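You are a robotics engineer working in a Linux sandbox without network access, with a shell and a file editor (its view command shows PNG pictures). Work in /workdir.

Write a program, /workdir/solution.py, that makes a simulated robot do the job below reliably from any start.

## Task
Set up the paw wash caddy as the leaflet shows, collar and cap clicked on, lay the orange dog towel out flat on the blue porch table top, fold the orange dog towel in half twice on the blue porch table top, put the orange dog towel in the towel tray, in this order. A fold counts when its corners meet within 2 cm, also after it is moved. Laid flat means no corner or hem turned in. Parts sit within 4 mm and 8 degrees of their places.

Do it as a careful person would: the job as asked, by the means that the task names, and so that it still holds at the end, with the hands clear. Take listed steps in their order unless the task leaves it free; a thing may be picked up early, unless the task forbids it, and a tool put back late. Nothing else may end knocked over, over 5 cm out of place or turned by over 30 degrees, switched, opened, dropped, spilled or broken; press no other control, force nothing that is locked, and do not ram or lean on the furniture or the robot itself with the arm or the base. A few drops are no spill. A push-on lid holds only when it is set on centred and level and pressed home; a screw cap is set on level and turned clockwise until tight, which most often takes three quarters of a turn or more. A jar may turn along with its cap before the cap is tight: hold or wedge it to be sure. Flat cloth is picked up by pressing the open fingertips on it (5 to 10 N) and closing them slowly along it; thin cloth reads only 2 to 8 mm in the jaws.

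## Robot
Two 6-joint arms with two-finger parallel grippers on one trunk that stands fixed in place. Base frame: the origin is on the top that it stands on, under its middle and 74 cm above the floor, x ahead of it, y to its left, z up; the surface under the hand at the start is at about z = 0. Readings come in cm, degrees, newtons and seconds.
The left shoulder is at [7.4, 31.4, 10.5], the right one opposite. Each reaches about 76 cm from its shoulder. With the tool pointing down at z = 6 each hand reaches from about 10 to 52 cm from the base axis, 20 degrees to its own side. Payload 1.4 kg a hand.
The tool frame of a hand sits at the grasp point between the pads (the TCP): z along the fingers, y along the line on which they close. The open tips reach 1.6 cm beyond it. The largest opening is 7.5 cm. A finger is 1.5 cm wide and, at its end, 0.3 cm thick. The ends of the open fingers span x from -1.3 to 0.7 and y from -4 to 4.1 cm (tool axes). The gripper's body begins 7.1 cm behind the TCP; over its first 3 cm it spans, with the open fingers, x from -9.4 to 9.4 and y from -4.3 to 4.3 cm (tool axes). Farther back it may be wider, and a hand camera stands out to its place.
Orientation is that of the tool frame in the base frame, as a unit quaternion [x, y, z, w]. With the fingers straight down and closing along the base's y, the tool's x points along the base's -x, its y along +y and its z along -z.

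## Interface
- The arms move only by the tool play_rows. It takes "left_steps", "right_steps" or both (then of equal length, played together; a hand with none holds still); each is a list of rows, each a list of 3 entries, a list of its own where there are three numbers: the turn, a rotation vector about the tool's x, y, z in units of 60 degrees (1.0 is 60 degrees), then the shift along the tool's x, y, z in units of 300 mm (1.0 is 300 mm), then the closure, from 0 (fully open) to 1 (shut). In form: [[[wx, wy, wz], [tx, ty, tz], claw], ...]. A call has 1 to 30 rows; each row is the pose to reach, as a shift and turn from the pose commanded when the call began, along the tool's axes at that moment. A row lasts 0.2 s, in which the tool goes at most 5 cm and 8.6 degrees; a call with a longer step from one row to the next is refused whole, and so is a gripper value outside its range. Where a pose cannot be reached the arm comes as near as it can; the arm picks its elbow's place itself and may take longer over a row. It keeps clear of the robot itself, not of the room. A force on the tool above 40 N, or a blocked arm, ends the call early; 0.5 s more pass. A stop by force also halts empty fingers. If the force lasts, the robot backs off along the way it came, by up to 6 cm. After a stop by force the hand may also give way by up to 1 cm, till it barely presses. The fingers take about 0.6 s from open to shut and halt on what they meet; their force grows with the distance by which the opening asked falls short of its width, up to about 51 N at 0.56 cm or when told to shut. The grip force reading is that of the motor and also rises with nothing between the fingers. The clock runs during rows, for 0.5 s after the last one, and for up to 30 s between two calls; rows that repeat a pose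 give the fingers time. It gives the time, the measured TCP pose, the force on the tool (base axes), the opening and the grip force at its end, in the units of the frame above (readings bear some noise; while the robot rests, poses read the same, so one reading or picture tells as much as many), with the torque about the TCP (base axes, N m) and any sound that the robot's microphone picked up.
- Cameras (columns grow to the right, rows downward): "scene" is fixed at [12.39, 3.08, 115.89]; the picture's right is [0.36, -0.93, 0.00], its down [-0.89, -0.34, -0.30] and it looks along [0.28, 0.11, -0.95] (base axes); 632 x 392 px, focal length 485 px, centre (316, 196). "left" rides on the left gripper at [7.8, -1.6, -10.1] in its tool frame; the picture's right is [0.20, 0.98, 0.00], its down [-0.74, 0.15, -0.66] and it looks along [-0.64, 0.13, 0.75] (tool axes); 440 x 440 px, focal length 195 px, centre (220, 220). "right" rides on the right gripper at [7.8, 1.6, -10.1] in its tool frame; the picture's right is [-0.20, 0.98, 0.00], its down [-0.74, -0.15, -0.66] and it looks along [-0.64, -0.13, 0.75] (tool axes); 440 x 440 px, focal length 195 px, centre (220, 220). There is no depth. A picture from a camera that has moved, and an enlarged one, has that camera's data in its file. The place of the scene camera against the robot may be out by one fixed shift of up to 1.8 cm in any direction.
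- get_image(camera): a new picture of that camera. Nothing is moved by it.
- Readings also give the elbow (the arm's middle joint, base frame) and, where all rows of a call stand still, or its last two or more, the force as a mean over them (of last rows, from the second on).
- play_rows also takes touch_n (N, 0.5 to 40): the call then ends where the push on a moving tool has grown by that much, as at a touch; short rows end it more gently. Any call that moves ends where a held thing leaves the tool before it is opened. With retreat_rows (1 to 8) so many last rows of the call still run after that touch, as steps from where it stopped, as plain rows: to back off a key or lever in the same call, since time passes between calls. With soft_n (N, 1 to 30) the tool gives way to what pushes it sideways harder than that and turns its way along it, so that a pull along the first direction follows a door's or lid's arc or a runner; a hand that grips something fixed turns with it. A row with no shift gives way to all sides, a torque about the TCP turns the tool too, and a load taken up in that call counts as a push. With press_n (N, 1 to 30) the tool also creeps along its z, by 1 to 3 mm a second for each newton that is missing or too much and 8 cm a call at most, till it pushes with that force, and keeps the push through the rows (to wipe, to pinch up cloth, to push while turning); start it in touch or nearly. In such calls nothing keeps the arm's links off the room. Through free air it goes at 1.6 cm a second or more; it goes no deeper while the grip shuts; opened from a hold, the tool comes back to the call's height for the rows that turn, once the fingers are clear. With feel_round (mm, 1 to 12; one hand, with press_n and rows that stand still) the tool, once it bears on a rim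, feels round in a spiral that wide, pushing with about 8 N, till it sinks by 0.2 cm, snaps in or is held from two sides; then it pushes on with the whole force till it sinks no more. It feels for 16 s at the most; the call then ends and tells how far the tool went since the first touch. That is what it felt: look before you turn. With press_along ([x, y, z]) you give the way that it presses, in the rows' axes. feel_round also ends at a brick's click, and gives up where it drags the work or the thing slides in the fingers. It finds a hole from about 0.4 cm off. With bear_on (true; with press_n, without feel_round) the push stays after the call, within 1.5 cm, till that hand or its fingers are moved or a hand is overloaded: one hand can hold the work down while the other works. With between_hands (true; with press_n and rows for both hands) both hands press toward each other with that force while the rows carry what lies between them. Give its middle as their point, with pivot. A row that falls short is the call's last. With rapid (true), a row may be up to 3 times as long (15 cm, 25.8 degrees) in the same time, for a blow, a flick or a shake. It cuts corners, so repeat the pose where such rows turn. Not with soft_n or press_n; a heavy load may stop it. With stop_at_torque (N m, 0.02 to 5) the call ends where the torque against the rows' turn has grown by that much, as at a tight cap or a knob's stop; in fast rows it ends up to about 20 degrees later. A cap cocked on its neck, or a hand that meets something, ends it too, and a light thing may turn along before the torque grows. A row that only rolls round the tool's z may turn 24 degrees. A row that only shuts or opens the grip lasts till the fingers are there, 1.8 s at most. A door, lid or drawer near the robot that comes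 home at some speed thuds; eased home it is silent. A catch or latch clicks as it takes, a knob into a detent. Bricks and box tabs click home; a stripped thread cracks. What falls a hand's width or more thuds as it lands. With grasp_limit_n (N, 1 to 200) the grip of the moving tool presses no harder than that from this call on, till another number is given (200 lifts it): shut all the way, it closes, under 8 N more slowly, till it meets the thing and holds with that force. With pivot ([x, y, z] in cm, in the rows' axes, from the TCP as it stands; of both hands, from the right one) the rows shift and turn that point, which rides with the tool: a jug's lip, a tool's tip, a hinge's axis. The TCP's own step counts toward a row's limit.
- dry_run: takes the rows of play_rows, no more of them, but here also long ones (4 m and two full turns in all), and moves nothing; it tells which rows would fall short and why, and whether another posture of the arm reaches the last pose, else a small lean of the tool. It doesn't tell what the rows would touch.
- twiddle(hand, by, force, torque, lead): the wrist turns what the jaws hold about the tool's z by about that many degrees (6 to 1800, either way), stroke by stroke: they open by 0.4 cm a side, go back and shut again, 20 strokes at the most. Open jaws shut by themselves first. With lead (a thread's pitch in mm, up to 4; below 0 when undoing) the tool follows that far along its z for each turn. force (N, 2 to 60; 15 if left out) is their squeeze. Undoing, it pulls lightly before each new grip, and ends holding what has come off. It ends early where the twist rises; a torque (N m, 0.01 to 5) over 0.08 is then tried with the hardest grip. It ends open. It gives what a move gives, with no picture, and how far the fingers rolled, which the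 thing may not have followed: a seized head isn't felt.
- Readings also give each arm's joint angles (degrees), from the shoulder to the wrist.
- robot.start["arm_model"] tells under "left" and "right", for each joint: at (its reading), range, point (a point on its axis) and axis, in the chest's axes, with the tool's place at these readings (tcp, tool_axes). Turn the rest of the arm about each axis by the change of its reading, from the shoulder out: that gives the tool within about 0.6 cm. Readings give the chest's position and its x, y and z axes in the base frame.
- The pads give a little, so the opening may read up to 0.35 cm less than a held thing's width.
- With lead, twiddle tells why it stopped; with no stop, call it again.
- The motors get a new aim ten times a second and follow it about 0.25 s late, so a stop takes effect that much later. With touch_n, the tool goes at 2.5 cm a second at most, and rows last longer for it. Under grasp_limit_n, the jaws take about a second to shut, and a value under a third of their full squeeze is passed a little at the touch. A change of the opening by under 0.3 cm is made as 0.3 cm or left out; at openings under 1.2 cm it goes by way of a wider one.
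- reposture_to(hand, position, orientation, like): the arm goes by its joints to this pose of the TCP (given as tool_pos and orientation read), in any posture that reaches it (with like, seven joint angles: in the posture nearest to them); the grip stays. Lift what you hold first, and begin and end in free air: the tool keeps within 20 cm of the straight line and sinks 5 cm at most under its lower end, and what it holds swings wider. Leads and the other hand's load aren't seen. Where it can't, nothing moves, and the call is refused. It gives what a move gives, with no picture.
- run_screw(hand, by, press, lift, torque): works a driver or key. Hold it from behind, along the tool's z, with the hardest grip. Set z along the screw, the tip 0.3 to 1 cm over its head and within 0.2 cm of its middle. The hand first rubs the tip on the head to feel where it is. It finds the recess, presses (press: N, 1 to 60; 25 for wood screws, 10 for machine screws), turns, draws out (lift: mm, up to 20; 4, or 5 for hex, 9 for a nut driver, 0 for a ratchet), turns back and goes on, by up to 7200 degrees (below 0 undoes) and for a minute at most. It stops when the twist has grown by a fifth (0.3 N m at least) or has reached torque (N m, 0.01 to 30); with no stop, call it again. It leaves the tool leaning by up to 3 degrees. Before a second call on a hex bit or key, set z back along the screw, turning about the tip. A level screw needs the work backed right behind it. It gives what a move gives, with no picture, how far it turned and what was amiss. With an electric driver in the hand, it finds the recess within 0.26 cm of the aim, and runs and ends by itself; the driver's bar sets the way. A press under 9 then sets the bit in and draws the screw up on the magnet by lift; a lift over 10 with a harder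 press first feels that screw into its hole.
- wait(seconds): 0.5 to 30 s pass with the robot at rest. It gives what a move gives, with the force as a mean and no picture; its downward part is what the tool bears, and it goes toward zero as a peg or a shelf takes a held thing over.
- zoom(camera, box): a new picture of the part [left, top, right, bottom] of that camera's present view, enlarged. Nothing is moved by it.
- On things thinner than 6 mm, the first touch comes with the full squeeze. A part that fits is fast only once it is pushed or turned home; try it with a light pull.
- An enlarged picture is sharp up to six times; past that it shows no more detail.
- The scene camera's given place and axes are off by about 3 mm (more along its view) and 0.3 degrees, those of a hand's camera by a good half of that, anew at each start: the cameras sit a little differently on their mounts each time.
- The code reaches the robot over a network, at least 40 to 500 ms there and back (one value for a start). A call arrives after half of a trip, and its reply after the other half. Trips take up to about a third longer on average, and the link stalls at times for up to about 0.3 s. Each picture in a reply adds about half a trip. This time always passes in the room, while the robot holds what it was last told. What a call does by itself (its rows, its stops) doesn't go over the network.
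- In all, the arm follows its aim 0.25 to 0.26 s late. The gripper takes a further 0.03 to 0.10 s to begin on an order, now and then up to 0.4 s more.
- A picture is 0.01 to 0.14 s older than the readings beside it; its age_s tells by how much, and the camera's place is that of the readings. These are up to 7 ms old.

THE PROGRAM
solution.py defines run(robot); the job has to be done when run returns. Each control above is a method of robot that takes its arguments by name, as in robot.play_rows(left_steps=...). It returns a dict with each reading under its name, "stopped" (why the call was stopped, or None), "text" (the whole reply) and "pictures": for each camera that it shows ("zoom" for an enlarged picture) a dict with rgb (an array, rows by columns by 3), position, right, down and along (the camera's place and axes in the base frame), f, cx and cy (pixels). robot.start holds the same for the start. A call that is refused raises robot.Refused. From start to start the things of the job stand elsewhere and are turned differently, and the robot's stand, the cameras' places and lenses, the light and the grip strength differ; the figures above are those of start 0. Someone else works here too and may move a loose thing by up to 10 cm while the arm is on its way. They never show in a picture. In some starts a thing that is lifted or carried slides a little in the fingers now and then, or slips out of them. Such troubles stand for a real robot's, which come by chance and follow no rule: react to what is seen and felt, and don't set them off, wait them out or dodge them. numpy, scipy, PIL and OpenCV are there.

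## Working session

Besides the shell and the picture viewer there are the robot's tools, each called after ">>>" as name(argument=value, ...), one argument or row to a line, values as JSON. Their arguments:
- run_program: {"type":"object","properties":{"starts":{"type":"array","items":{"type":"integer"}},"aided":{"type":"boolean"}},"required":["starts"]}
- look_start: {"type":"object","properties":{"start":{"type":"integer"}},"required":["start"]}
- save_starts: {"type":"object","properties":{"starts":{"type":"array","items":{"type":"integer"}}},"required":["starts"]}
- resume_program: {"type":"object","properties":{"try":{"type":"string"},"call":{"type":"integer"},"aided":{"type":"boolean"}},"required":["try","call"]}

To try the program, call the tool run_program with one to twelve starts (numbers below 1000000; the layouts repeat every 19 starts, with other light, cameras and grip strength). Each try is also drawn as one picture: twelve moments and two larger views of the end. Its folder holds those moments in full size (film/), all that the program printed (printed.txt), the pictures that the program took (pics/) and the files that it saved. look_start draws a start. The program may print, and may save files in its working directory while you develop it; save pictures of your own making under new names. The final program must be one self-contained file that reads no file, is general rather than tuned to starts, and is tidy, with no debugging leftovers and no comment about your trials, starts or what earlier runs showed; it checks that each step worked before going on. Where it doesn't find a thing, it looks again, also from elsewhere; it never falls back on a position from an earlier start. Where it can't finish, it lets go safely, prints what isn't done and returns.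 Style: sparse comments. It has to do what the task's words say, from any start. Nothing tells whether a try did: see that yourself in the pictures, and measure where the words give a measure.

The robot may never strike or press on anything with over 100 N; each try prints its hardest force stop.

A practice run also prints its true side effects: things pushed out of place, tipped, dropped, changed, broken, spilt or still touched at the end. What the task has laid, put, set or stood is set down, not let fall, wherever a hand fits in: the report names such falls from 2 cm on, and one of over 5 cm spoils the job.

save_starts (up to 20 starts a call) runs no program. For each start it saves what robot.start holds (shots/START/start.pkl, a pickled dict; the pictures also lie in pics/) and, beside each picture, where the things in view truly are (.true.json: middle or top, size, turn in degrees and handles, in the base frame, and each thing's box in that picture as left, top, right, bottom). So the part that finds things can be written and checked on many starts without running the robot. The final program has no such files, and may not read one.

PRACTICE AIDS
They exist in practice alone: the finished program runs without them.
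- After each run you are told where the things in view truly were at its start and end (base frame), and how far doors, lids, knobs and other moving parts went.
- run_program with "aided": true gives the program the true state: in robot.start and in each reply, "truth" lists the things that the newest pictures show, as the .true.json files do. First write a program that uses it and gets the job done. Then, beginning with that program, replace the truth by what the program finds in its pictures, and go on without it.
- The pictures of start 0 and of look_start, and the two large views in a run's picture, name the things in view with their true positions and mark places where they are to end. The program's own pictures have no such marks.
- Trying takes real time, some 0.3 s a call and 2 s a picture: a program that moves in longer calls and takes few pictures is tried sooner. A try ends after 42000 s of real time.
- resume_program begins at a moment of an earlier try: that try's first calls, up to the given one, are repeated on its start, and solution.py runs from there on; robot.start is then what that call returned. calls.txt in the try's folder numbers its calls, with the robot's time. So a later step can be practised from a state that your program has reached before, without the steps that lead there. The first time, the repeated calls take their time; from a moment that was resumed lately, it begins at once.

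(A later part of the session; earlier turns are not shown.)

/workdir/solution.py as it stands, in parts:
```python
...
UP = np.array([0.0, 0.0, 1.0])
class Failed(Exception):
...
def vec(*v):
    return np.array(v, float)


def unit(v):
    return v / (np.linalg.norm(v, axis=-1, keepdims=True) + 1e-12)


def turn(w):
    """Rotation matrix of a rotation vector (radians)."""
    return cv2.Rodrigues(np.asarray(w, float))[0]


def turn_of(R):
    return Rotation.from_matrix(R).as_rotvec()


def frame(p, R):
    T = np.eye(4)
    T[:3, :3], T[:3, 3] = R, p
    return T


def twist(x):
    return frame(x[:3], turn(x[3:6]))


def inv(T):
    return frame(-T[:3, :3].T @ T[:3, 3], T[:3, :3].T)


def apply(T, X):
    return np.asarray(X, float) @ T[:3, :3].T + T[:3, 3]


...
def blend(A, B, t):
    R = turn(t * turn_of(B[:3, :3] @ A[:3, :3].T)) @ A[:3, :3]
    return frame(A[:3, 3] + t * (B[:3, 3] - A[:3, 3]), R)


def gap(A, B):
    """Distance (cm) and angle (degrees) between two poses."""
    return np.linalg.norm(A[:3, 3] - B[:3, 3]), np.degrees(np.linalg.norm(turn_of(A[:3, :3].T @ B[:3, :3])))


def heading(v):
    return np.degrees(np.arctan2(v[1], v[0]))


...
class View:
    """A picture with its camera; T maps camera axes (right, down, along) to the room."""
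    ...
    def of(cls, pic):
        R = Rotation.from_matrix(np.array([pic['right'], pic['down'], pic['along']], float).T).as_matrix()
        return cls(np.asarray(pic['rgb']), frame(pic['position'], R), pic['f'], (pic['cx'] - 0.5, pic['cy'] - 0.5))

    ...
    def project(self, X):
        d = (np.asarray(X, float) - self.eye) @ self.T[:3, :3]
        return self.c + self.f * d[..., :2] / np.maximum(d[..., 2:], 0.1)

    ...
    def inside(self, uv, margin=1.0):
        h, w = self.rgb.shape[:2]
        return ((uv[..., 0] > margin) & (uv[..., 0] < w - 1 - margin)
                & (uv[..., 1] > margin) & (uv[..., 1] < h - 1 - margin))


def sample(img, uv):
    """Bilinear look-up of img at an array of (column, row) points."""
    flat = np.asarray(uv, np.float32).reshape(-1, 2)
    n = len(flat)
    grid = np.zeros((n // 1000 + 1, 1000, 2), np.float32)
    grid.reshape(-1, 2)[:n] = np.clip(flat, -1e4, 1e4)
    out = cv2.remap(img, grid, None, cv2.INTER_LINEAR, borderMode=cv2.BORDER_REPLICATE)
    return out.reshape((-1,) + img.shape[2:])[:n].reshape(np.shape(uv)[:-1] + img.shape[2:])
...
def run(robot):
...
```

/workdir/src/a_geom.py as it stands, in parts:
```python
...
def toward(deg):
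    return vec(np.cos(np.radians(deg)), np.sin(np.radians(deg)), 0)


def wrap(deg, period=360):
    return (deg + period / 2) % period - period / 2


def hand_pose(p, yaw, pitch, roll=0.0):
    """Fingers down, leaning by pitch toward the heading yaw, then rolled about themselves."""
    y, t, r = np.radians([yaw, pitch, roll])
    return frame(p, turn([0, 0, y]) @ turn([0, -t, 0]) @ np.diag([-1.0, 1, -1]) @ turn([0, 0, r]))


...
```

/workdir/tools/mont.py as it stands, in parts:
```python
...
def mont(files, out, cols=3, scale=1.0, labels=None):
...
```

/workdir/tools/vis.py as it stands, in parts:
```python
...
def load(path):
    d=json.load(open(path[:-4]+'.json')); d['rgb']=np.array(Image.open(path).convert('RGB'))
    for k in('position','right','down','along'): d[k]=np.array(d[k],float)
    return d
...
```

```bash
cd /workdir
cat > src/b_arm.py <<'E'
JOINTS = [0, 1, 3, 4, 5, 6]
STICTION = vec(0.35, 1.2, 1.0, 1.0, 0.9, 1.0)
OPEN = 7.5
DEG6 = vec(1, 1, 1, *np.radians([1, 1, 1]))


class Arm:
    """Kinematics and state of one arm. `errors` holds base shift, joint offsets and camera shift."""

    def __init__(self, side, start):
        self.side = side
        self.out = 1 if side == 'left' else -1
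        m = start['arm_model'][side]
        chest = np.array(start['chest position'], float)
        self.zero = np.array(m['at'], float)[JOINTS]
        self.range = np.array(m['range'], float)[JOINTS]
        self.points = np.array(m['point'], float)[JOINTS] + chest
        self.axes = unit(np.array(m['axis'], float)[JOINTS])
        self.tool = frame(m['tcp'] + chest, Rotation.from_matrix(np.array(m['tool_axes']).T).as_matrix())
        self.base = self.points[0] * [1, 1, 0]
        self.errors = np.zeros(18)
        self.claw = 0.0
        self.update(start)
        self.aim = self.q.copy()
        self.synced = False
        self.mount = inv(self.read) @ View.of(start['pictures'][side]).T

    def update(self, reply):
        s = self.side
        self.read = frame(reply[s + '_tool_pos'], Rotation.from_quat(reply[s + '_orientation']).as_matrix())
        rounded = np.array(reply[s + '_joint angles'], float)[JOINTS]
        exact = self.solve(self.read, rounded)
        self.q = rounded if exact is None else (rounded + exact) / 2
        self.force = np.array(reply[s + '_contact_force'], float)
        self.opening = reply[s + '_opening']

    def chain(self, q):
        R, t, points, axes = np.eye(3), np.zeros(3), [], []
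        for point, axis, a in zip(self.points, self.axes, np.radians(q - self.zero)):
            points.append(R @ point + t)
            axes.append(R @ axis)
            Q = turn(axis * a)
            R, t = R @ Q, R @ (point - Q @ point) + t
        return frame(t, R) @ self.tool, np.array(points), np.array(axes)

    def solve(self, T, q):
        q = np.array(q, float)
        for _ in range(20):
            now, points, axes = self.chain(q)
            e = np.r_[T[:3, 3] - now[:3, 3], 20 * turn_of(T[:3, :3] @ now[:3, :3].T)]
            if np.abs(e).max() < 2e-3:
                return q
            J = np.vstack([np.cross(axes, now[:3, 3] - points).T, 20 * axes.T])
            step = np.linalg.solve(J.T @ J + 0.05 * np.eye(6), J.T @ e)
            q += np.degrees(step * min(1, 0.5 / np.abs(step).max()))
        return None

    def stand(self, errors):
        return frame(self.base, np.eye(3)) @ twist(errors[:6] * DEG6) @ frame(-self.base, np.eye(3))

    def pose(self, q=None, errors=None):
        """Where the tool truly is at these readings."""
        errors = self.errors if errors is None else errors
        return self.stand(errors) @ self.chain((self.q if q is None else q) + errors[6:12])[0]

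    def lens(self, errors=None):
        return self.mount @ twist((self.errors if errors is None else errors)[12:] * DEG6)

    def camera(self, q=None, errors=None):
        return self.pose(q, errors) @ self.lens(errors)

    def ik(self, T, near=None, margin=3.5):
        """Readings at which the tool truly has this pose, or None."""
        if near is None:
            bearing = heading(T[:3, 3] - self.base)
            near = vec(self.axes[0, 2] * bearing, 30, 85, 45, 90, 0)
            for roll in (0, 70, -70):
                q = self.ik(T, near + [0, 0, 0, 0, 0, roll], margin)
                if q is not None:
                    return q
            return None
        q = self.solve(inv(self.stand(self.errors)) @ T, near + self.errors[6:12])
        if q is None:
            return None
        q -= self.errors[6:12]
        return q if (q > self.range[:, 0] + margin).all() and (q < self.range[:, 1] - margin).all() else None

    def bearing(self, p):
        return heading(p - self.base)

    def links(self, q=None):
        """Balls (centres, radii) that wrap the arm up to the wrist."""
        P = apply(self.stand(self.errors), self.chain((self.q if q is None else q) + self.errors[6:12])[1])
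        P[0, 2] = 0
        balls = [(a + t * (b - a), r) for a, b, r in zip(P[:-1], P[1:], (5, 5, 6, 4.5, 4.5))
                 for t in np.linspace(0, 1, int(np.linalg.norm(b - a) / 3) + 2)]
        return np.array([c for c, _ in balls]), np.array([r for _, r in balls], float)


def hand_shape(opening):
    """Balls (centres in tool axes, radii) that wrap the fingers and the gripper's body."""
    balls = []
    for z in np.arange(1.2, -6.1, -0.8):
        thick = np.interp(-z, [-1.6, 5.5], [0.2, 1.15])
        heel = np.interp(-z, [-1.6, 2.5, 4, 5.2], [-1.1, -5, -6.5, -9.4])
        for x in np.linspace(0.5 - thick, heel + thick, int((0.5 - heel) / 1.2) + 2):
            balls += [(x, s * (opening / 2 + thick), z, thick + 0.15) for s in (1, -1)]
    balls += [(x, y, -7.4, 1.4) for x in np.linspace(-8.2, -0.6, 5) for y in np.linspace(-4, 4, 5)]
    balls += [(-4.4, 0, z, 3.3) for z in (-10, -13, -16)]
    balls = np.array(balls)
    return balls[:, :3], balls[:, 3]


def hand_balls(arm, opening):
    centres, radii = hand_shape(opening)
    eye = arm.mount[:3, 3] - 1.1 * arm.mount[:3, 2]
    rod = [eye + t * (vec(-2, 0, -12) - eye) for t in (0, 0.25, 0.45, 0.65, 0.85)]
    return np.vstack([centres, rod]), np.r_[radii, 1.9, 1, 1, 1, 1]


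class Body:
    """Both arms, moved through rows that are worked out in joint angles."""

    def __init__(self, robot):
        self.robot = robot
        self.left, self.right = Arm('left', robot.start), Arm('right', robot.start)
        self.arms = (self.left, self.right)
        self.heard = ''

    def call(self, name, **args):
        try:
            reply = getattr(self.robot, name)(**args)
        except self.robot.Refused as why:
            raise Failed(f'{name} was refused: {why}')
        for arm in self.arms:
            if arm.side + '_tool_pos' in reply:
                arm.update(reply)
        self.heard += str(reply.get('sound', ''))
        dbg_call(self, name, args, reply)  #DBG
        return reply

    def sync(self, arm):
        """After a stop the commanded pose is unknown: command one outright."""
        T = arm.chain(np.clip(arm.aim, arm.range[:, 0] + 2, arm.range[:, 1] - 2))[0]
        self.call('reposture_to', hand=arm.side, position=T[:3, 3].tolist(),
                  orientation=Rotation.from_matrix(T[:3, :3]).as_quat().tolist(),
                  like=np.insert(arm.q, 2, 0).tolist())
        arm.aim, arm.synced = arm.solve(T, arm.aim), True

    def play(self, paths, claws=None, **options):
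        """paths: {arm: joint angles, one set a row}. Returns the last reply; ends at a stop."""
        n = max(len(p) for p in paths.values())
        for arm, claw in (claws or {}).items():
            arm.claw = claw
        for first in range(0, n, 30):
            args = dict(options)
            for arm, path in paths.items():
                part = [path[min(k, len(path) - 1)] for k in range(first, min(n, first + 30))]
                back = inv(arm.chain(arm.aim)[0])
                steps = [back @ arm.chain(q)[0] for q in part]
                args[arm.side + '_steps'] = [[(np.degrees(turn_of(D[:3, :3])) / 60).tolist(),
                                              (D[:3, 3] / 30).tolist(), float(arm.claw)] for D in steps]
                arm.aim = np.array(part[-1])
            reply = self.call('play_rows', **args)
            short = any('out of reach' in key for key in reply)
            if reply['stopped'] or short or 'press_n' in options:
                for arm in paths:
                    arm.aim, arm.synced = arm.q.copy(), False
                reply['stopped'] = reply['stopped'] or (short and 'out of reach') or None
                break
        return reply

    @staticmethod
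    def split(arm, stops, speed):
        """Rows through these joint angles, at most `speed` cm each."""
        rows, last = [], arm.aim
        for q in stops:
            far, angle = gap(arm.chain(last)[0], arm.chain(q)[0])
            swing = np.abs(q - last).max()
            n = int(max(far / speed, angle / min(6.0, 3 * speed), swing / min(5.0, 3 * speed))) + 1
            rows += [last + (q - last) * k / n for k in range(1, n + 1)]
            last = q
        return rows

    @staticmethod
    def line(arm, poses, step=2.0, begin=None):
        """Joint angles along straight lines through true poses."""
        q = arm.q if begin is None else begin
        last, out = arm.pose(q), []
        for T in poses:
            far, angle = gap(last, T)
            n = int(max(far / step, angle / 6)) + 1
            for k in range(1, n + 1):
                q = arm.ik(blend(last, T, k / n), q, margin=2.5 if k == n else 0.5)
                if q is None:
                    raise Failed(f'the {arm.side} hand cannot reach {np.round(T[:3, 3])}')
                out.append(q)
            last = T
        return out

    @staticmethod
    def lead(arm, path):
        """Adds to a path what each joint needs to overcome its friction."""
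        out, last, ahead = [], arm.q, np.clip(arm.aim - arm.q, -STICTION, STICTION)
        for q in path:
            ahead = np.clip(ahead + 12 * STICTION * (q - last), -STICTION, STICTION)
            out.append(np.clip(q + ahead, arm.range[:, 0] + 1.2, arm.range[:, 1] - 1.2))
            last = q
        return out

    def follow(self, arm, path, speed=3.0, claw=None, **options):
        rows = self.split(arm, self.lead(arm, path), speed)
        return self.play({arm: rows}, None if claw is None else {arm: claw}, **options)

    def move(self, arm, *poses, speed=3.0, claw=None, **options):
        return self.follow(arm, self.line(arm, poses, 0.8 * speed), speed, claw, **options)

    def settle(self, arm, T, within=0.1, point=(0, 0, 0), tries=6):
        """Works the joints through their friction till a point of the tool is where pose T has it."""
        goal = arm.ik(T, arm.q, margin=1.5)
        if goal is None:
            raise Failed(f'the {arm.side} hand cannot reach {np.round(T[:3, 3])}')
        for _ in range(tries):
            now = arm.pose()
            off = np.linalg.norm(apply(now, point) - apply(T, point))
            if off < within and gap(now, T)[1] < 0.7 + 3 * within:
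                return True
            e = goal - arm.q
            ahead = arm.aim - arm.q
            wanted = np.sign(e) * np.maximum(np.sign(e) * ahead, 0.8 * STICTION) + e
            aim = arm.q + np.where(np.abs(e) > vec(0.04, 0.05, 0.06, 0.1, 0.1, 0.4), wanted, ahead)
            rows = self.split(arm, [np.clip(aim, arm.range[:, 0] + 1.2, arm.range[:, 1] - 1.2)], 2.0)
            if self.play({arm: rows + rows[-1:]})['stopped']:
                return False
        return False

    def grip(self, arm, width, rows=3, **options):
        return self.play({arm: [arm.aim] * rows}, {arm: float(np.clip(1 - width / OPEN, 0, 1))}, **options)
E
cat > src/c_edges.py <<'E'
def ring(radius, z=0.0, n=48, centre=(0, 0)):
    """Points of a level circle, and their outward normals."""
    a = np.linspace(0, 2 * np.pi, n, endpoint=False)
    out = np.stack([np.cos(a), np.sin(a), 0 * a], 1)
    return out * radius + [centre[0], centre[1], z], out


def soft_log(rgb, blur=0.8):
    return np.log(cv2.GaussianBlur(rgb.astype(np.float32), (0, 0), blur) + 12)


def hidden(view, X, balls):
    """Which of the points X lie behind one of the balls, as the camera sees them."""
    centres, radii = balls
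    if not len(centres):
        return np.zeros(len(X), bool)
    d, c = X - view.eye, centres - view.eye
    far = np.linalg.norm(d, axis=1)
    along = (d / far[:, None]) @ c.T
    miss2 = (c ** 2).sum(1) - along ** 2
    return ((miss2 < radii ** 2) & (along > radii) & (along < far[:, None])).any(1)


def join(*groups):
    return np.vstack([g[0] for g in groups]), np.concatenate([g[1] for g in groups])


NOTHING = (np.zeros((0, 3)), np.zeros(0))


def edge_normals(view, P, tangent, outward):
    u = view.project(P)
    t = view.project(P + 0.01 * tangent) - u
    n = unit(np.stack([-t[:, 1], t[:, 0]], 1))
    return u, n * np.where(((view.project(P + 0.01 * outward) - u) * n).sum(1) < 0, -1, 1)[:, None]


def search_edges(img, u, n, reach, strength):
    """The best step along each normal. strength(inner, outer) rates the colours on its two sides."""
    pace = max(0.5, reach / 16)
    s = np.arange(-reach - 1.5, reach + 1.51, pace)
    k = max(1, int(round(1.0 / pace)))
    v = sample(img, u[:, None] + n[:, None] * s[None, :, None])
    rate, s = strength(v[:, :-2 * k], v[:, 2 * k:]), s[k:-k]
    best = np.clip((rate * (1 - 0.3 * (s / s[-1]) ** 2)).argmax(1), 1, len(s) - 2)
    a, b, c = (rate[np.arange(len(u)), best + d] for d in (-1, 0, 1))
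    fine = np.clip(0.5 * (a - c) / np.minimum(a - 2 * b + c, -1e-6), -1, 1)
    return u + n * (s[best] + pace * fine)[:, None], b


def fit_steps(residual, x, weight, prior, steps=3):
    """Robust Gauss-Newton; residual(x) is in units of its noise, prior is an information matrix about 0."""
    for _ in range(steps):
        r = residual(x)
        J = np.stack([(residual(x + 1e-3 * e) - r) / 1e-3 for e in np.eye(len(x))], 1)
        w = weight / (1 + r ** 2 / 4) ** 2
        H = J.T @ (J * w[:, None])
        x = x - np.linalg.solve(H + prior, J.T @ (w * r) + prior @ x)
    return x, H
E
cat > src/d_caddy.py <<'E'
CADDY_SIDE, CADDY_TOP, CADDY_FLOOR = 15.0, 3.0, 0.4
HOLES = {'washer': (3.06, 3.33, 3.0), 'soap': (4.06, -4.3, 2.1),
         'brush': (-4.68, 3.35, 1.8), 'balm': (-4.0, -4.28, 1.5)}


def flat_pose(x):
    return frame([x[0], x[1], 0], turn([0, 0, np.radians(x[2])]))


def caddy_edges():
    """Edge points of the caddy's top, the way to their brighter side, and the hole they belong to."""
    P, N, owner = [], [], []
    for name, (x, y, r) in HOLES.items():
        p, n = ring(r, CADDY_TOP, 48, (x, y))
        P, N, owner = P + [p], N + [n], owner + [name] * 48
    along = np.linspace(-7, 7, 24)
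    for n in (vec(1, 0, 0), vec(0, 1, 0), vec(-1, 0, 0), vec(0, -1, 0)):
        P.append(n * CADDY_SIDE / 2 + np.outer(along, np.cross(UP, n)) + CADDY_TOP * UP)
        N, owner = N + [np.tile(n, (24, 1))], owner + ['side'] * 24
    return np.vstack(P), np.vstack(N), np.array(owner)


def hole_score(view, grey, poses, P, N, blocked=None):
    """How much darker than their rims the holes are, for many places of the caddy."""
    inner = view.project(np.einsum('kij,nj->kni', poses[:, :3, :3], P - 0.45 * N) + poses[:, None, :3, 3])
    outer = view.project(np.einsum('kij,nj->kni', poses[:, :3, :3], P + 0.45 * N) + poses[:, None, :3, 3])
    step = np.clip(sample(grey, outer) - sample(grey, inner), -0.4, 0.5) * view.inside(outer)
    return step.mean(1) / 0.5


def search_caddy(view, xs, ys, yaws, skip=()):
    """The best of these places for the caddy, and its score from 0 to 1."""
    P, N, owner = caddy_edges()
    keep = (owner != 'side') & ~np.isin(owner, skip) & (np.arange(len(P)) % 4 == 0)
    grey = soft_log(view.rgb).mean(2)
    X, Y = (g.ravel() for g in np.meshgrid(xs, ys))
    best = (-1, None)
    for yaw in yaws:
        poses = np.tile(flat_pose([0, 0, yaw]), (len(X), 1, 1))
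        poses[:, 0, 3], poses[:, 1, 3] = X, Y
        score = hole_score(view, grey, poses, P[keep], N[keep])
        k = score.argmax()
        if score[k] > best[0]:
            best = (score[k], vec(X[k], Y[k], yaw))
    return best[1], best[0]


def fit_caddy(view, C, blockers=NOTHING, skip=(), slack=0.8):
    """Fits the caddy's edges from its rough pose C. Gives its pose as this view has it, the
    information of that pose (about the caddy's own axes) and the share of rim that matched."""
    P, N, owner = caddy_edges()
    W = apply(C, P)
    keep = view.inside(view.project(W), 4) & ~hidden(view, W, blockers) & ~np.isin(owner, skip)
    P, N, rim = P[keep], N[keep], owner[keep] != 'side'
    if rim.sum() < 24:
        return C, np.zeros((6, 6)), 0.0
    img = soft_log(view.rgb)
    scale = view.f / np.linalg.norm(C[:3, 3] - view.eye)
    x, prior = np.zeros(6), np.diag(1 / vec(3, 3, 1.5, 2, 2, 5) ** 2)

    def strength(inner, outer):
        d = np.exp(outer).mean(2) - np.exp(inner).mean(2)
        return np.where(rim[:, None], d, np.abs(d))

    for reach in (slack, 0.6 * slack, 0.3, 0.2):
        T = C @ twist(x * DEG6)
        u, n = edge_normals(view, apply(T, P), np.cross(N, UP) @ T[:3, :3].T, N @ T[:3, :3].T)
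        found, power = search_edges(img, u, n, max(2.0, reach * scale), strength)
        noise = max(0.4, 0.15 * reach * scale)
        weight = (power > 3) * np.where(rim, 1.0, 0.3 * (reach < 0.4))

        def residual(x):
            return ((view.project(apply(C @ twist(x * DEG6), P)) - found) * n).sum(1) / noise

        x, H = fit_steps(residual, x, weight, prior)
    matched = ((np.abs(residual(x)) < 2.5) & (power > 3))[rim].mean()
    return C @ twist(x * DEG6), H / 12, matched


class Survey:
    """Works out the errors of both arms and of the scene camera from pictures of the caddy."""
    ARM = np.r_[1.5, 1.5, 0.8, 0.6, 1.0, 0.3, 1.0, 1.2, 1.2, 2.5, 2.0, 3.0, 0.15, 0.15, 0.25, 0.2, 0.2, 0.2]
    SCENE = vec(1.0, 1.0, 1.0, 0.25, 0.25, 0.25)
    PLAY = vec(0.08, 0.08, 0.08, 0.25, 0.25, 0.25)

    def __init__(self, body, scene):
        self.body, self.scene_as_given = body, scene
        self.x = np.zeros(42)
        self.caddies = []
        self.sightings = []

    def scene(self, x=None):
        e = (self.x if x is None else x)[36:42] * DEG6
        return frame(self.scene_as_given[:3, 3] + e[:3], turn(e[3:]) @ self.scene_as_given[:3, :3])

    def camera(self, arm, q, x):
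        if arm is None:
            return self.scene(x)
        return arm.camera(q, x[:18] if arm.side == 'left' else x[18:36])

    def add(self, arm, q, view, seen, H):
        """Notes that this view shows the caddy, at its newest place, with the pose `seen`."""
        play = np.zeros((6, 6))
        if arm is not None:
            S = inv(seen) @ arm.pose(q)
            lever = np.eye(6)
            lever[:3, 3:] = np.cross(S[:3, 3], np.eye(3)).T * np.radians(1)
            play = lever @ np.diag(self.PLAY ** 2) @ lever.T
        root = np.linalg.cholesky(np.linalg.inv(np.linalg.inv(H + 1e-4 * np.eye(6)) + play)).T
        self.sightings.append((arm, q, inv(view.T) @ seen, root, len(self.caddies) - 1))

    def misfit(self, x, sighting):
        arm, q, seen, root, k = sighting
        D = inv(self.camera(arm, q, x) @ seen) @ flat_pose(x[42 + 3 * k:45 + 3 * k])
        return root @ np.r_[D[:3, 3], np.degrees(turn_of(D[:3, :3]))]

    def solve(self, steps=2):
        spread = np.r_[self.ARM, self.ARM, self.SCENE, np.full(3 * len(self.caddies), 1e3)]
        x = np.r_[self.x, np.ravel(self.caddies)]
        for _ in range(steps):
            H, g = np.diag(1 / spread ** 2), x / spread ** 2
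            for s in self.sightings:
                first = 36 if s[0] is None else 0 if s[0].side == 'left' else 18
                own = np.r_[first:first + (6 if s[0] is None else 18), 42 + 3 * s[4]:45 + 3 * s[4]]
                r = self.misfit(x, s)
                J = np.stack([(self.misfit(x + 1e-3 * np.eye(len(x))[i], s) - r) / 1e-3 for i in own], 1)
                w = 1 / (1 + r @ r / 40) if len(self.sightings) > 6 and s is not self.sightings[-1] else 1
                H[np.ix_(own, own)] += w * J.T @ J
                g[own] += w * J.T @ r
            x = x - np.linalg.solve(H, g)
        self.x, self.caddies = x[:42], list(x[42:].reshape(-1, 3))
        self.body.left.errors, self.body.right.errors = x[:18], x[18:36]
E
cat > src/dbg.py <<'E'
import pickle, os, json, time as _time
_LOG = open('log.txt', 'w')
_STATE = {'n': 0, 'truth': {}, 't0': _time.time(), 'time': 0}
np.set_printoptions(suppress=True, linewidth=200, precision=2)


def dbg(*a):
    print(f"[{_STATE['n']} t={_STATE['time']:.0f} r={_time.time()-_STATE['t0']:.0f}]", *a, file=_LOG, flush=True)


def dbg_call(body, name, args, reply):
    _STATE['n'] += 1
    _STATE['time'] = reply.get('time', _STATE['time'])
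    for t in reply.get('truth', []) or []:
        _STATE['truth'][t['name']] = t
    known = ('stopped', 'text', 'time', 'truth', 'pictures', 'taken', 'chest position', 'chest axes')
    extra = {k: v for k, v in reply.items() if k not in known and not k.startswith(('left_', 'right_')) and 'joints allow' not in k and 'times; it has' not in k}
    if reply.get('stopped') or extra:
        dbg('   reply', name, reply.get('stopped'), extra)


def truth(name):
    for k, t in _STATE['truth'].items():
        if name in k:
            return t


def dbg_img(name, img):
    cv2.imwrite(f"d{_STATE['n']:04d}_{name}.jpg", np.ascontiguousarray(img[..., ::-1]), [cv2.IMWRITE_JPEG_QUALITY, 88])


def dbg_save(name, obj):
    pickle.dump(obj, open(f"d{_STATE['n']:04d}_{name}.pkl", 'wb'))
E
cat > tools/build.py <<'E'
import sys,glob,os
os.chdir('/workdir')
final='final' in sys.argv
extra=[a for a in sys.argv[1:] if a.endswith('.py')]
files=sorted(glob.glob('src/[a-z]_*.py'))
if not final: files.insert(1,'src/dbg.py')
out=[]
for f in files+extra:
    t=open(f).read().strip('\n')
    if final: t='\n'.join(l for l in t.split('\n') if '#DBG' not in l)
    out.append(t)
src='\n\n\n'.join(out)+'\n'
compile(src,'solution.py','exec')
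open('solution.py' if 'lib' not in sys.argv else 'tools/sol.py','w').write(src.replace("open('log.txt', 'w')","sys.stdout").replace('import pickle, os','import sys, pickle, os') if 'lib' in sys.argv else src)
print(len(src.split('\n')),'lines')
E
python3 tools/build.py lib && cat > /tmp/f.py <<'E'
import sys,pickle,time; sys.path.insert(0,'/workdir/tools')
from sol import *
for s in range(19):
    st=pickle.load(open(f'/workdir/shots/{s}/start.pkl','rb')); v=View.of(st['pictures']['scene'])
    t=time.time()
    x,sc=search_caddy(v,np.arange(28,68,0.6),np.arange(5,58,0.6),np.arange(-180,180,6))
    t1=time.time()-t
    T,H,m=fit_caddy(v,flat_pose(x))
    print(s,x,round(sc,2),T[:3,3],np.degrees(turn_of(T[:3,:3])),round(m,2),round(t1,1))
E
python3 /tmp/f.py
```

```text
596 lines
0 [50.2 28.4  0. ] 1.0 [50.36 28.62 -0.75] [-0.42  0.53  0.12] 1.0 7.1
1 [50.8 29.6  0. ] 1.0 [50.97 29.46 -0.66] [0.09 0.23 0.05] 1.0 7.3
2 [50.2 30.2  0. ] 0.99 [50.7  30.03 -0.82] [-0.16  0.86  0.11] 1.0 7.4
3 [50.8 29.   0. ] 0.9 [51.07 29.84 -0.9 ] [-0.03  0.44  0.37] 0.86 7.4
4 [51.4 29.6  0. ] 0.93 [51.63 29.83 -0.16] [-0.44  0.4  -0.1 ] 0.9 7.5
5 [44.2 29.6  0. ] 0.8 [44.73 30.03 -1.71] [ 0.3  -0.06  0.24] 0.86 7.6
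6 [49.  29.6  0. ] 1.0 [49.19 29.6  -0.92] [0.74 1.03 0.05] 1.0 7.5
7 [50.8 30.2  0. ] 1.0 [50.88 30.4  -0.26] [ 0.49  0.56 -0.11] 1.0 6.8
8 [51.4 29.   0. ] 1.0 [51.29 28.81  0.1 ] [-0.7   0.84 -0.2 ] 1.0 6.6
9 [50.2 30.2  0. ] 1.0 [50.69 30.07 -1.16] [0.12 0.51 0.16] 1.0 6.9
10 [50.2 30.2  0. ] 0.66 [50.36 29.64 -0.58] [-0.35 -0.14  0.08] 0.71 7.1
11 [50.8 29.6  0. ] 1.0 [51.62 30.04 -1.48] [-0.51  0.1   0.21] 1.0 7.1
12 [49.6 29.   0. ] 1.0 [49.69 29.49 -0.68] [-0.12  0.36  0.1 ] 1.0 6.9
13 [50.2 29.   0. ] 1.0 [50.57 29.78 -0.85] [0.49 0.16 0.38] 1.0 7.0
14 [49.  30.2  0. ] 1.0 [49.42 30.26 -0.63] [0.44 0.68 0.23] 1.0 7.0
15 [50.8 29.6  0. ] 1.0 [51.14 29.82 -0.42] [ 0.4   0.23 -0.15] 1.0 6.8
16 [50.2 28.4  0. ] 1.0 [50.13 28.37  0.14] [0.26 1.03 0.15] 1.0 7.0
17 [ 37.   27.2 -48. ] 0.52 [37.33 27.49 -1.74] [ -1.55   0.14 -45.01] 0.4 6.8
18 [49.6 30.2  0. ] 1.0 [49.67 30.47 -1.17] [-0.28  0.51  0.19] 1.0 7.1
```

```bash
cd /workdir && python3 - <<'E'
import re
p='src/d_caddy.py'; s=open(p).read()
a=s.index('def hole_score'); b=s.index('def fit_caddy')
s=s[:a]+'''def search_caddy(view, around, reach, yaws, step=0.4, skip=()):
    """The place near `around` where the holes are darkest against their rims, and a score up to 1."""
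    P, N, owner = caddy_edges()
    keep = (owner != 'side') & ~np.isin(owner, skip) & (np.arange(len(P)) % 4 == 0)
    n, pad = int(reach / step), int(11 / step)
    line = np.arange(-n - pad, n + pad + 1) * step
    X, Y = np.meshgrid(around[0] + line, around[1] + line, indexing='ij')
    uv = view.project(np.stack([X, Y, 0 * X + CADDY_TOP], -1))
    grey = np.where(view.inside(uv), sample(soft_log(view.rgb).mean(2), uv), np.nan)
    best = (-1, None)
    for yaw in yaws:
        score = 0
        inner, outer = (np.rint(apply(flat_pose([0, 0, yaw]), P[keep] + d * N[keep])[:, :2] / step).astype(int) + pad
                        for d in (-0.5, 0.5))
        for (a, b), (c, d) in zip(inner, outer):
            rise = grey[c:c + 2 * n + 1, d:d + 2 * n + 1] - grey[a:a + 2 * n + 1, b:b + 2 * n + 1]
            score = score + np.nan_to_num(np.clip(rise, -0.5, 0.6))
        i, j = np.unravel_index(score.argmax(), score.shape)
        if score[i, j] > best[0]:
            best = (score[i, j], vec(X[i + pad, 0], Y[0, j + pad], yaw))
    return best[1], best[0] / (0.6 * keep.sum())


'''+s[b:]
open(p,'w').write(s)
E
cat > src/m_job.py <<'E'
class Worker(Body):
    """Looking and getting about among the things on the table."""

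    def __init__(self, robot):
        super().__init__(robot)
        self.scene0 = View.of(robot.start['pictures']['scene'])
        self.survey = Survey(self, self.scene0.T)
        self.posts = {'unknown': (35, 35, 40, 10.5), 'middle': (40, -10, 30, 7.5)}
        self.load = {arm: NOTHING for arm in self.arms}
        self.filled = []

    @property
    def caddy(self):
        return flat_pose(self.survey.caddies[-1])

    def look(self, arm=None, at=None, pad=0.0):
        """A picture of a hand's camera or the scene camera, enlarged on the points `at` if given."""
        name = 'scene' if arm is None else arm.side
        T = self.survey.scene() if arm is None else arm.camera()
        whole = View.of(self.robot.start['pictures'][name]).at(T)
        if at is not None:
            at = np.atleast_2d(at)
            uv = whole.project(at)
            size = np.array(whole.rgb.shape[1::-1])
            rim = 3 + pad * whole.f / np.linalg.norm(at - whole.eye, axis=1).min()
            lo, hi = np.clip(uv.min(0) - rim, 0, size), np.clip(uv.max(0) + rim, 0, size)
            half = size * np.clip(((hi - lo) / size).max(), 1 / 6, 1) / 2
            if half[0] < 0.45 * size[0]:
                mid = np.clip((lo + hi) / 2, half, size - half)
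                box = np.rint(np.r_[mid - half, mid + half]).astype(int).tolist()
                return View.of(self.call('zoom', camera=name, box=box)['pictures']['zoom']).at(T)
        return View.of(self.call('get_image', camera=name)['pictures'][name]).at(T)

    def hand(self, arm, q=None, opening=None, loaded=True):
        centres, radii = hand_balls(arm, arm.opening if opening is None else opening)
        if loaded:
            centres, radii = join((centres, radii), self.load[arm])
        return apply(arm.pose(q), centres), radii

    def robot_balls(self):
        return join(*[part for arm in self.arms for part in (self.hand(arm), arm.links())])

    def room_for(self, balls, ignore=()):
        """The least distance of these balls from what stands on the table."""
        c, r = balls
        least = 20.0
        for name, (x, y, radius, height) in self.posts.items():
            if name not in ignore:
                out, up = np.hypot(c[:, 0] - x, c[:, 1] - y) - radius, c[:, 2] - height
                d = np.hypot(np.maximum(out, 0), np.maximum(up, 0)) + np.minimum(np.maximum(out, up), 0)
                least = min(least, (d - r).min())
        return least

    def clear(self, arm, path, opening=None, ignore=()):
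        shape = join(hand_balls(arm, arm.opening if opening is None else opening), self.load[arm])
        return min(self.room_for((apply(arm.pose(q), shape[0]), shape[1]), ignore) for q in path)

    def upward(self, arm, q, height):
        """Joint angles over the same spot at this height, leaning out as far as that needs."""
        T = arm.pose(q)
        axis = np.cross(toward(arm.bearing(T[:3, 3])), UP)
        for lean in range(0, 70, 4):
            high = arm.ik(frame([T[0, 3], T[1, 3], max(height, T[2, 3])], turn(axis * np.radians(lean)) @ T[:3, :3]), q)
            if high is not None:
                return high
        return q

    def travel(self, arm, goal, claw=None, speed=4.0, ignore=()):
        """Goes to these joint angles, over the things on the table."""
        if not arm.synced:
            self.sync(arm)
        need = min(2.0, self.clear(arm, [arm.q], None, ignore) - 0.2, self.clear(arm, [goal], None, ignore) - 0.2)
        best = (-99, None)
        for height in (None, 12, 15, 18, 21, 24, 28):
            stops = [goal] if height is None else [self.upward(arm, arm.q, height), self.upward(arm, goal, height), goal]
            path = self.split(arm, stops, 2.5)
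            room = min(self.clear(arm, path, None, ignore), min(arm.pose(q)[2, 3] for q in path) + need - 1.5)
            best = max(best, (room, stops), key=lambda b: b[0])
            if room >= need:
                break
        dbg('travel', arm.side, arm.pose(goal)[:3, 3], 'height', height, 'room', round(best[0], 1), round(need, 1))  #DBG
        stops = best[1]
        stops[-1] = self.lead(arm, stops)[-1]
        reply = self.play({arm: self.split(arm, stops, speed)}, None if claw is None else {arm: claw})
        if reply['stopped']:
            raise Failed(f"the {arm.side} hand was stopped on its way: {reply['stopped']}")

    def park(self, arms, region):
        """Folds the arms back to where they hide the least of these points from the scene camera."""
        view = self.scene0.at(self.survey.scene())
        for arm in arms:
            options = []
            for swing in (0, 25, 50, 75, 100):
                for radius in (17, 24):
                    q = arm.ik(hand_pose(arm.base + radius * toward(arm.out * swing) + 22 * UP, arm.out * swing, 32))
                    if q is not None:
                        hides = hidden(view, region, join(self.hand(arm, q), arm.links(q))).mean()
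                        options.append((hides + 1e-4 * np.abs(q - arm.q).max(), q))
            self.travel(arm, min(options, key=lambda o: o[0])[1])

    def viewpoint(self, arm, spot, targets, yaw, pitch, roll=0):
        """Joint angles near the given hand pose from which the camera sees the targets past the fingers."""
        whole = View.of(self.robot.start['pictures'][arm.side])
        tries = sorted((abs(a) + 1.5 * abs(b), a, b) for a in range(-60, 61, 10) for b in range(-24, 41, 8))
        for _, a, b in tries:
            T = hand_pose(spot, yaw + a, pitch + b, roll)
            view = whole.at(T @ arm.lens())
            if not view.inside(view.project(targets), 25).all() or ((targets - view.eye) @ view.T[:3, 2]).min() < 3:
                continue
            q = arm.ik(T, margin=5)
            if q is not None and self.clear(arm, [q]) > 2.5 and hidden(view, targets, self.hand(arm, q)).mean() < 0.1:
                return q
        return None

    def caddy_points(self):
        return apply(self.caddy, [(x, y, CADDY_TOP) for x in (-7, 0, 7) for y in (-7, 0, 7)])

    def sight_caddy(self, arm, view, reach=0.0, turns=(0,)):
        """Fits the caddy in a view and adds it to the survey. Gives its pose in that view, or None."""
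        C, blockers = self.caddy, self.robot_balls()
        if reach:
            here = self.survey.caddies[-1]
            C = flat_pose(search_caddy(view, here, reach, here[2] + np.array(turns), 0.25, self.filled)[0])
        C, H, matched = fit_caddy(view, C, blockers, self.filled)
        dbg('sight', arm and arm.side, (inv(self.caddy) @ C)[:3, 3], np.degrees(turn_of((inv(self.caddy) @ C)[:3, :3])), round(matched, 2))  #DBG
        if matched < 0.6:
            return None
        self.survey.add(arm, None if arm is None else arm.q, view, C, H)
        self.survey.solve()
        return C

    def find_caddy(self):
        for attempt in range(3):
            view = self.look()
            place, score = search_caddy(view, (45, 15), 45, np.arange(-180, 180, 6), 0.5, self.filled)
            self.survey.caddies.append(place)
            if score > 0.5 and self.sight_caddy(None, self.look(None, self.caddy_points(), 3), 1.5, (-4, 0, 4)) is not None:
                return
            self.survey.caddies.pop()
            self.travel(self.left, self.left.ik(hand_pose(self.left.base + [10 * attempt, 20, 22], 80 - 20 * attempt, 32)))
        raise Failed('the caddy was not found')

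    def calibrate(self, arm, spots):
        """Looks at the caddy from many postures. spots: bearing, radius, height, pitch and roll of the hand."""
        for k, (bearing, radius, height, pitch, roll) in enumerate(spots):
            spot = arm.base + radius * toward(bearing) + height * UP
            targets = self.caddy_points()
            yaw = bearing + 0.5 * wrap(heading(targets[4] - spot + 12 * toward(bearing)) - bearing)
            q = self.viewpoint(arm, spot, targets, yaw, pitch, roll)
            if q is None:
                dbg('no viewpoint', k)  #DBG
                continue
            self.travel(arm, q)
            known = sum(s[0] is arm for s in self.survey.sightings)
            reach = 7 if known < 2 else 3
            self.sight_caddy(arm, self.look(arm, self.caddy_points(), reach), reach, np.arange(-8, 9, 2) if known < 3 else (0,))
        if sum(s[0] is arm for s in self.survey.sightings) < 4:
            raise Failed(f'the {arm.side} hand camera did not see the caddy often enough')
        self.survey.solve(3)

    def get_ready(self):
        for arm in self.arms:
            arm.aim = self.upward(arm, arm.q, arm.read[2, 3] + 1.5)
            self.sync(arm)
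        table = np.array([(x, y, 2) for x in range(22, 60, 6) for y in range(0, 62, 6)], float)
        self.park(self.arms, table)
        self.find_caddy()
        self.calibrate(self.left, LEFT_SPOTS)
        self.park([self.left], table)
        self.calibrate(self.right, RIGHT_SPOTS)
        self.park([self.right], table)


LEFT_SPOTS = [(0, 36, 18, 22, 0), (5, 45, 18, 28, 25), (-10, 43, 16, 22, -30), (-35, 36, 16, 12, 0),
              (-45, 25, 16, 8, -35), (0, 21, 17, 10, 30), (5, 28, 24, 35, -20), (45, 24, 16, 8, 0),
              (40, 36, 16, 12, 35), (22, 45, 17, 25, -15), (-20, 48, 22, 40, 10)]
RIGHT_SPOTS = [(55, 48, 18, 30, 0), (45, 53, 16, 35, -25), (60, 38, 17, 15, 25), (55, 27, 16, 10, -10),
               (35, 40, 14, 15, 0), (25, 50, 16, 30, 30), (15, 30, 15, 12, 0), (0, 42, 14, 18, -20),
               (35, 42, 28, 45, 10)]
E
cat > /tmp/exp.py <<'E'
def run(robot):
    w=Worker(robot); w.get_ready()
    dbg(w.left.errors,w.right.errors,w.survey.x[36:],w.survey.caddies)
    dbg([round(float(np.linalg.norm(w.survey.misfit(np.r_[w.survey.x,np.ravel(w.survey.caddies)],s))),1) for s in w.survey.sightings])
    A=w.left; out=[]
    for n in ['washer','soap','balm stick','brush','liner','collar','cap']:
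        t=truth(n); c=np.array(t['centre']); b=A.bearing(c)
        for back,h,pit,dy in [(10,17,25,0),(4,18,30,30),(-3,18,25,-20)]:
            q=w.viewpoint(A,c*[1,1,0]-back*toward(b+dy)+h*UP,np.array([c*[1,1,0],c*[1,1,2]]),b+dy,pit)
            if q is None: continue
            w.travel(A,q); v=w.look(A,np.array([c*[1,1,0],c*[1,1,2]]),3.5); out.append((n,t,v.rgb,v.T,v.f,v.c))
    dbg_save('parts',(out,w.survey.caddies))
E
python3 tools/build.py /tmp/exp.py
```

```text
789 lines
```

>>> run_program(
  starts=[14,2],
  aided=true,
)

```text
start 14: the program ran to its end; ended at 158 s after 84 calls; force stops 0; side effects: none; picture: runs/007_start14/film.png
truly, at the start (base frame, cm): paw washer middle [35.6, 12.6, 4.1], turned 131.0 degrees; paw soap middle [24.9, 20.2, 5.0], turned 24.0 degrees; paw balm stick middle [31.7, 34.7, 3.8], turned 56.0 degrees; mud brush middle [27.9, 42.5, 3.5], turned 9.0 degrees; bristle liner middle [31.2, 25.2, 4.5], turned -180.0 degrees; splash collar middle [38.6, 48.0, 1.4], turned 14.0 degrees; balm cap middle [36.8, 21.0, 1.1], turned -3.0 degrees; orange dog towel middle [40.8, -1.5, 2.4], its own corners [[45.6, -3.1, 0.3], [50.4, 7.3, 0.3], [44.4, 0.3, 6.7], [34.9, -17.8, 2.0]], 24% lying open; blue porch table top top [57.5, 0.0, 0.0], turned -180.0 degrees; tray top [40.0, -35.0, 0.4], turned -90.0 degrees; towel tray middle [40.0, -35.0, 1.5], turned -90.0 degrees; paw wash caddy middle [50.0, 29.5, 1.5], turned -90.0 degrees
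truly, at the end (base frame, cm): paw washer middle [35.6, 12.6, 4.1], turned 131.0 degrees; paw soap middle [24.9, 20.2, 5.0], turned 24.0 degrees; paw balm stick middle [31.7, 34.7, 3.8], turned 56.0 degrees; mud brush middle [27.9, 42.5, 3.5], turned 9.0 degrees; bristle liner middle [31.2, 25.2, 4.5], turned -180.0 degrees; splash collar middle [38.6, 48.0, 1.4], turned 14.0 degrees; balm cap middle [36.8, 21.0, 1.1], turned -3.0 degrees; orange dog towel middle [40.8, -1.5, 2.4], its own corners [[45.6, -3.1, 0.3], [50.4, 7.3, 0.3], [44.4, 0.3, 6.7], [34.9, -17.8, 2.0]], 24% lying open; blue porch table top top [57.5, 0.0, 0.0], turned -180.0 degrees; tray top [40.0, -35.0, 0.4], turned -90.0 degrees; paw wash caddy middle [50.0, 29.5, 1.5], turned -90.0 degrees; towel tray middle [40.0, -35.0, 1.5], turned -90.0 degrees; leaflet middle [72.4, 17.7, 13.3], turned -80.0 degrees

start 2: the program ran to its end; ended at 137 s after 82 calls; force stops 0; side effects: none; picture: runs/007_start2/film.png
truly, at the start (base frame, cm): paw washer middle [25.9, 12.1, 4.1], turned 2.0 degrees; paw soap middle [31.5, 32.7, 5.0], turned 131.0 degrees; paw balm stick middle [37.3, 16.5, 3.8], turned 30.0 degrees; mud brush middle [45.9, 17.1, 3.5], turned 145.0 degrees; bristle liner middle [24.3, 31.6, 4.5], turned 85.0 degrees; splash collar middle [53.5, 45.2, 1.4], turned 125.0 degrees; balm cap middle [40.5, 58.3, 1.1], turned -74.0 degrees; orange dog towel middle [39.3, -4.0, 2.3], its own corners [[42.2, -6.6, 0.4], [51.3, -1.4, 0.3], [44.8, -5.9, 2.0], [25.8, -17.2, 1.2]], 27% lying open; blue porch table top top [57.5, 0.0, 0.0], turned -180.0 degrees; tray top [40.0, -35.0, 0.4], turned -90.0 degrees; towel tray middle [40.0, -35.0, 1.5], turned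 -90.0 degrees; paw wash caddy middle [50.0, 29.5, 1.5], turned -90.0 degrees
truly, at the end (base frame, cm): paw washer middle [25.9, 12.1, 4.1], turned 2.0 degrees; paw soap middle [31.5, 32.7, 5.0], turned 131.0 degrees; paw balm stick middle [37.3, 16.5, 3.8], turned 30.0 degrees; mud brush middle [45.9, 17.1, 3.5], turned 145.0 degrees; bristle liner middle [24.3, 31.6, 4.5], turned 85.0 degrees; splash collar middle [53.5, 45.2, 1.4], turned 125.0 degrees; balm cap middle [40.5, 58.3, 1.1], turned -74.0 degrees; orange dog towel middle [39.3, -4.0, 2.3], its own corners [[42.2, -6.6, 0.4], [51.3, -1.4, 0.3], [44.8, -5.9, 2.0], [25.8, -17.2, 1.2]], 27% lying open; blue porch table top top [57.5, 0.0, 0.0], turned -180.0 degrees; tray top [40.0, -35.0, 0.4], turned -90.0 degrees; towel tray middle [40.0, -35.0, 1.5], turned -90.0 degrees; paw wash caddy middle [50.0, 29.5, 1.5], turned -90.0 degrees
```

```bash
cd /workdir && grep -v travel runs/007_start14/log.txt | cut -c1-400; grep -v travel runs/007_start2/log.txt | tail -3 | cut -c1-400; python3 tools/build.py lib; cat > /tmp/c.py <<'E'
import sys,glob,pickle; sys.path.insert(0,'/workdir/tools')
from sol import *; from mont import mont
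def plane(v,o,a,b,ra,rb,s,gain=1.0):
    B,A=np.meshgrid(np.arange(rb[1],rb[0],-1/s),np.arange(ra[0],ra[1],1/s),indexing='ij')
    im=sample(v.rgb,v.project(o+A[...,None]*a+B[...,None]*b))
    im=(255*(im/255.)**gain).astype(np.uint8)
    for k in range(int(ra[0]),int(ra[1])+1):
        for j in range(int(rb[0]),int(rb[1])+1):
            c=(int((k-ra[0])*s),int((rb[1]-j)*s)); cv2.circle(im,c,1 if k and j else 2,(255,255,0) if k%5 or j%5 else (255,0,0),-1)
    return im
out,cad=pickle.load(open(glob.glob('/workdir/runs/007_start14/d*parts.pkl')[0],'rb'))
G=flat_pose(cad[-1])@inv(flat_pose([50,29.5,0]))
ims=[];seen=set()
for n,t,rgb,T,f,c in out:
    v=View(rgb,T,f,c); o=apply(G,np.array(t['centre'])*[1,1,0]); d=unit(o-v.eye); a=unit(np.cross(d,UP))
    print(n,v.eye-o)
    ims.append(rgb)
mont(ims,'/workdir/v/a.png',6,0.7)
E
python3 /tmp/c.py
```

```text
[6 t=8 r=7] sight None [-0.1   0.23 -0.41] [0.52 0.33 0.25] 1.0
[8 t=14 r=11] sight left [-0.66 -0.14 -1.12] [-0.26  4.01  3.33] 1.0
[8 t=14 r=11] no viewpoint 1
[10 t=17 r=14] sight left [ 0.01 -0.05  0.03] [ 0.29 -0.27 -0.79] 0.99
[12 t=20 r=16] sight left [-0.04 -0.26 -0.43] [-1.34  0.1   0.14] 0.99
[14 t=22 r=18] sight left [0.54 0.41 0.27] [ 0.66 -0.55 -0.07] 1.0
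[16 t=27 r=21] sight left [-0.07  0.54 -0.06] [0.02 0.16 1.37] 1.0
[18 t=30 r=23] sight left [-0.31  0.1  -0.23] [ 0.57  0.33 -0.26] 1.0
[20 t=34 r=25] sight left [0.43 0.08 0.49] [-0.86 -0.52  0.56] 0.99
[22 t=38 r=29] sight left [ 0.56 -0.25  0.29] [-0.07 -0.42  0.56] 1.0
[22 t=38 r=29] no viewpoint 9
[22 t=38 r=29] no viewpoint 10
[25 t=49 r=36] sight right [ 0.23 -1.13 -1.12] [-0.3   2.18 -0.5 ] 1.0
[27 t=53 r=38] sight right [0.06 0.45 0.47] [ 0.5   0.1  -0.73] 1.0
[29 t=56 r=41] sight right [-0.78  1.15  0.42] [ 0.59 -0.09  1.72] 1.0
[31 t=59 r=43] sight right [ 0.8  -0.55 -0.19] [-0.21  0.11 -0.89] 1.0
[33 t=64 r=47] sight right [-0.34  0.05 -0.07] [-0.26  0.07  0.08] 1.0
[35 t=68 r=50] sight right [-0.11 -0.03  0.07] [ 0.23 -1.15  0.92] 1.0
[37 t=73 r=53] sight right [ 0.05 -0.11 -0.08] [-0.12  0.29  0.  ] 0.89
[39 t=77 r=56] sight right [ 1.31  0.31 -0.06] [-0.02 -0.74 -0.91] 1.0
[41 t=82 r=60] sight right [-0.42 -0.12 -0.41] [-0.54 -0.5   1.09] 0.99
[42 t=85 r=62] [-0.99  0.26  0.28  0.06 -0.92  0.03 -0.32  0.37  0.62 -3.82 -1.27 -3.41 -0.15 -0.08  0.04 -0.11 -0.07  0.03] [-0.65  0.22  0.21  0.28 -0.34  0.03  0.35  0.52  0.24 -1.7   1.55 -0.63  0.18 -0.06 -0.17 -0.05  0.1  -0.01] [ 0.73 -0.21  0.37 -0.1  -0.15 -0.03] [array([50.44, 29.77,  0.14])]
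[42 t=85 r=62] [0.9, 0.7, 3.0, 3.2, 3.4, 3.7, 3.0, 2.1, 2.1, 2.1, 3.6, 4.4, 2.6, 3.1, 3.6, 1.5, 3.9, 4.0]
[41 t=74 r=58] sight right [-0.21  0.3  -0.17] [-0.02 -0.07  0.49] 1.0
[42 t=78 r=60] [-0.33 -0.09  0.25 -0.06 -0.98 -0.08  0.83  0.86  0.22 -2.37  3.36 -2.59 -0.06  0.01 -0.03 -0.07 -0.09 -0.03] [ 0.67  0.16  0.31 -0.12 -0.98  0.01  0.07  1.02  0.56  0.34  0.32  0.1   0.04  0.21  0.31 -0.06 -0.05 -0.06] [-0.15 -0.03  0.39 -0.02 -0.05  0.03] [array([50.54, 29.93, -0.  ])]
[42 t=78 r=60] [0.3, 1.0, 2.2, 0.7, 2.2, 2.0, 0.4, 1.3, 1.2, 1.9, 1.7, 2.5, 1.4, 1.4, 1.9, 0.7, 1.5, 2.2]
775 lines
washer [-19.53   9.07  22.66]
washer [-16.07  -1.77  22.65]
washer [-6.52  4.18 25.26]
soap [-20.37   8.1   22.92]
soap [-15.89  -2.95  22.71]
soap [-6.82  3.96 25.38]
balm stick [-21.16  -5.89  22.89]
balm stick [-11.05 -11.63  22.66]
balm stick [-7.83 -0.85 25.1 ]
brush [-17.81 -12.28  22.8 ]
brush [ -6.61 -14.51  22.66]
brush [-7.25 -3.25 25.21]
liner [-21.73   2.11  22.91]
liner [-14.6   -7.06  22.63]
liner [-7.61  1.87 25.23]
collar [-18.24 -11.97  22.85]
collar [ -7.12 -14.51  22.58]
collar [-7.22 -3.2  25.28]
cap [-21.61   4.18  23.  ]
cap [-15.18  -5.74  22.54]
cap [-7.37  2.62 25.2 ]
```

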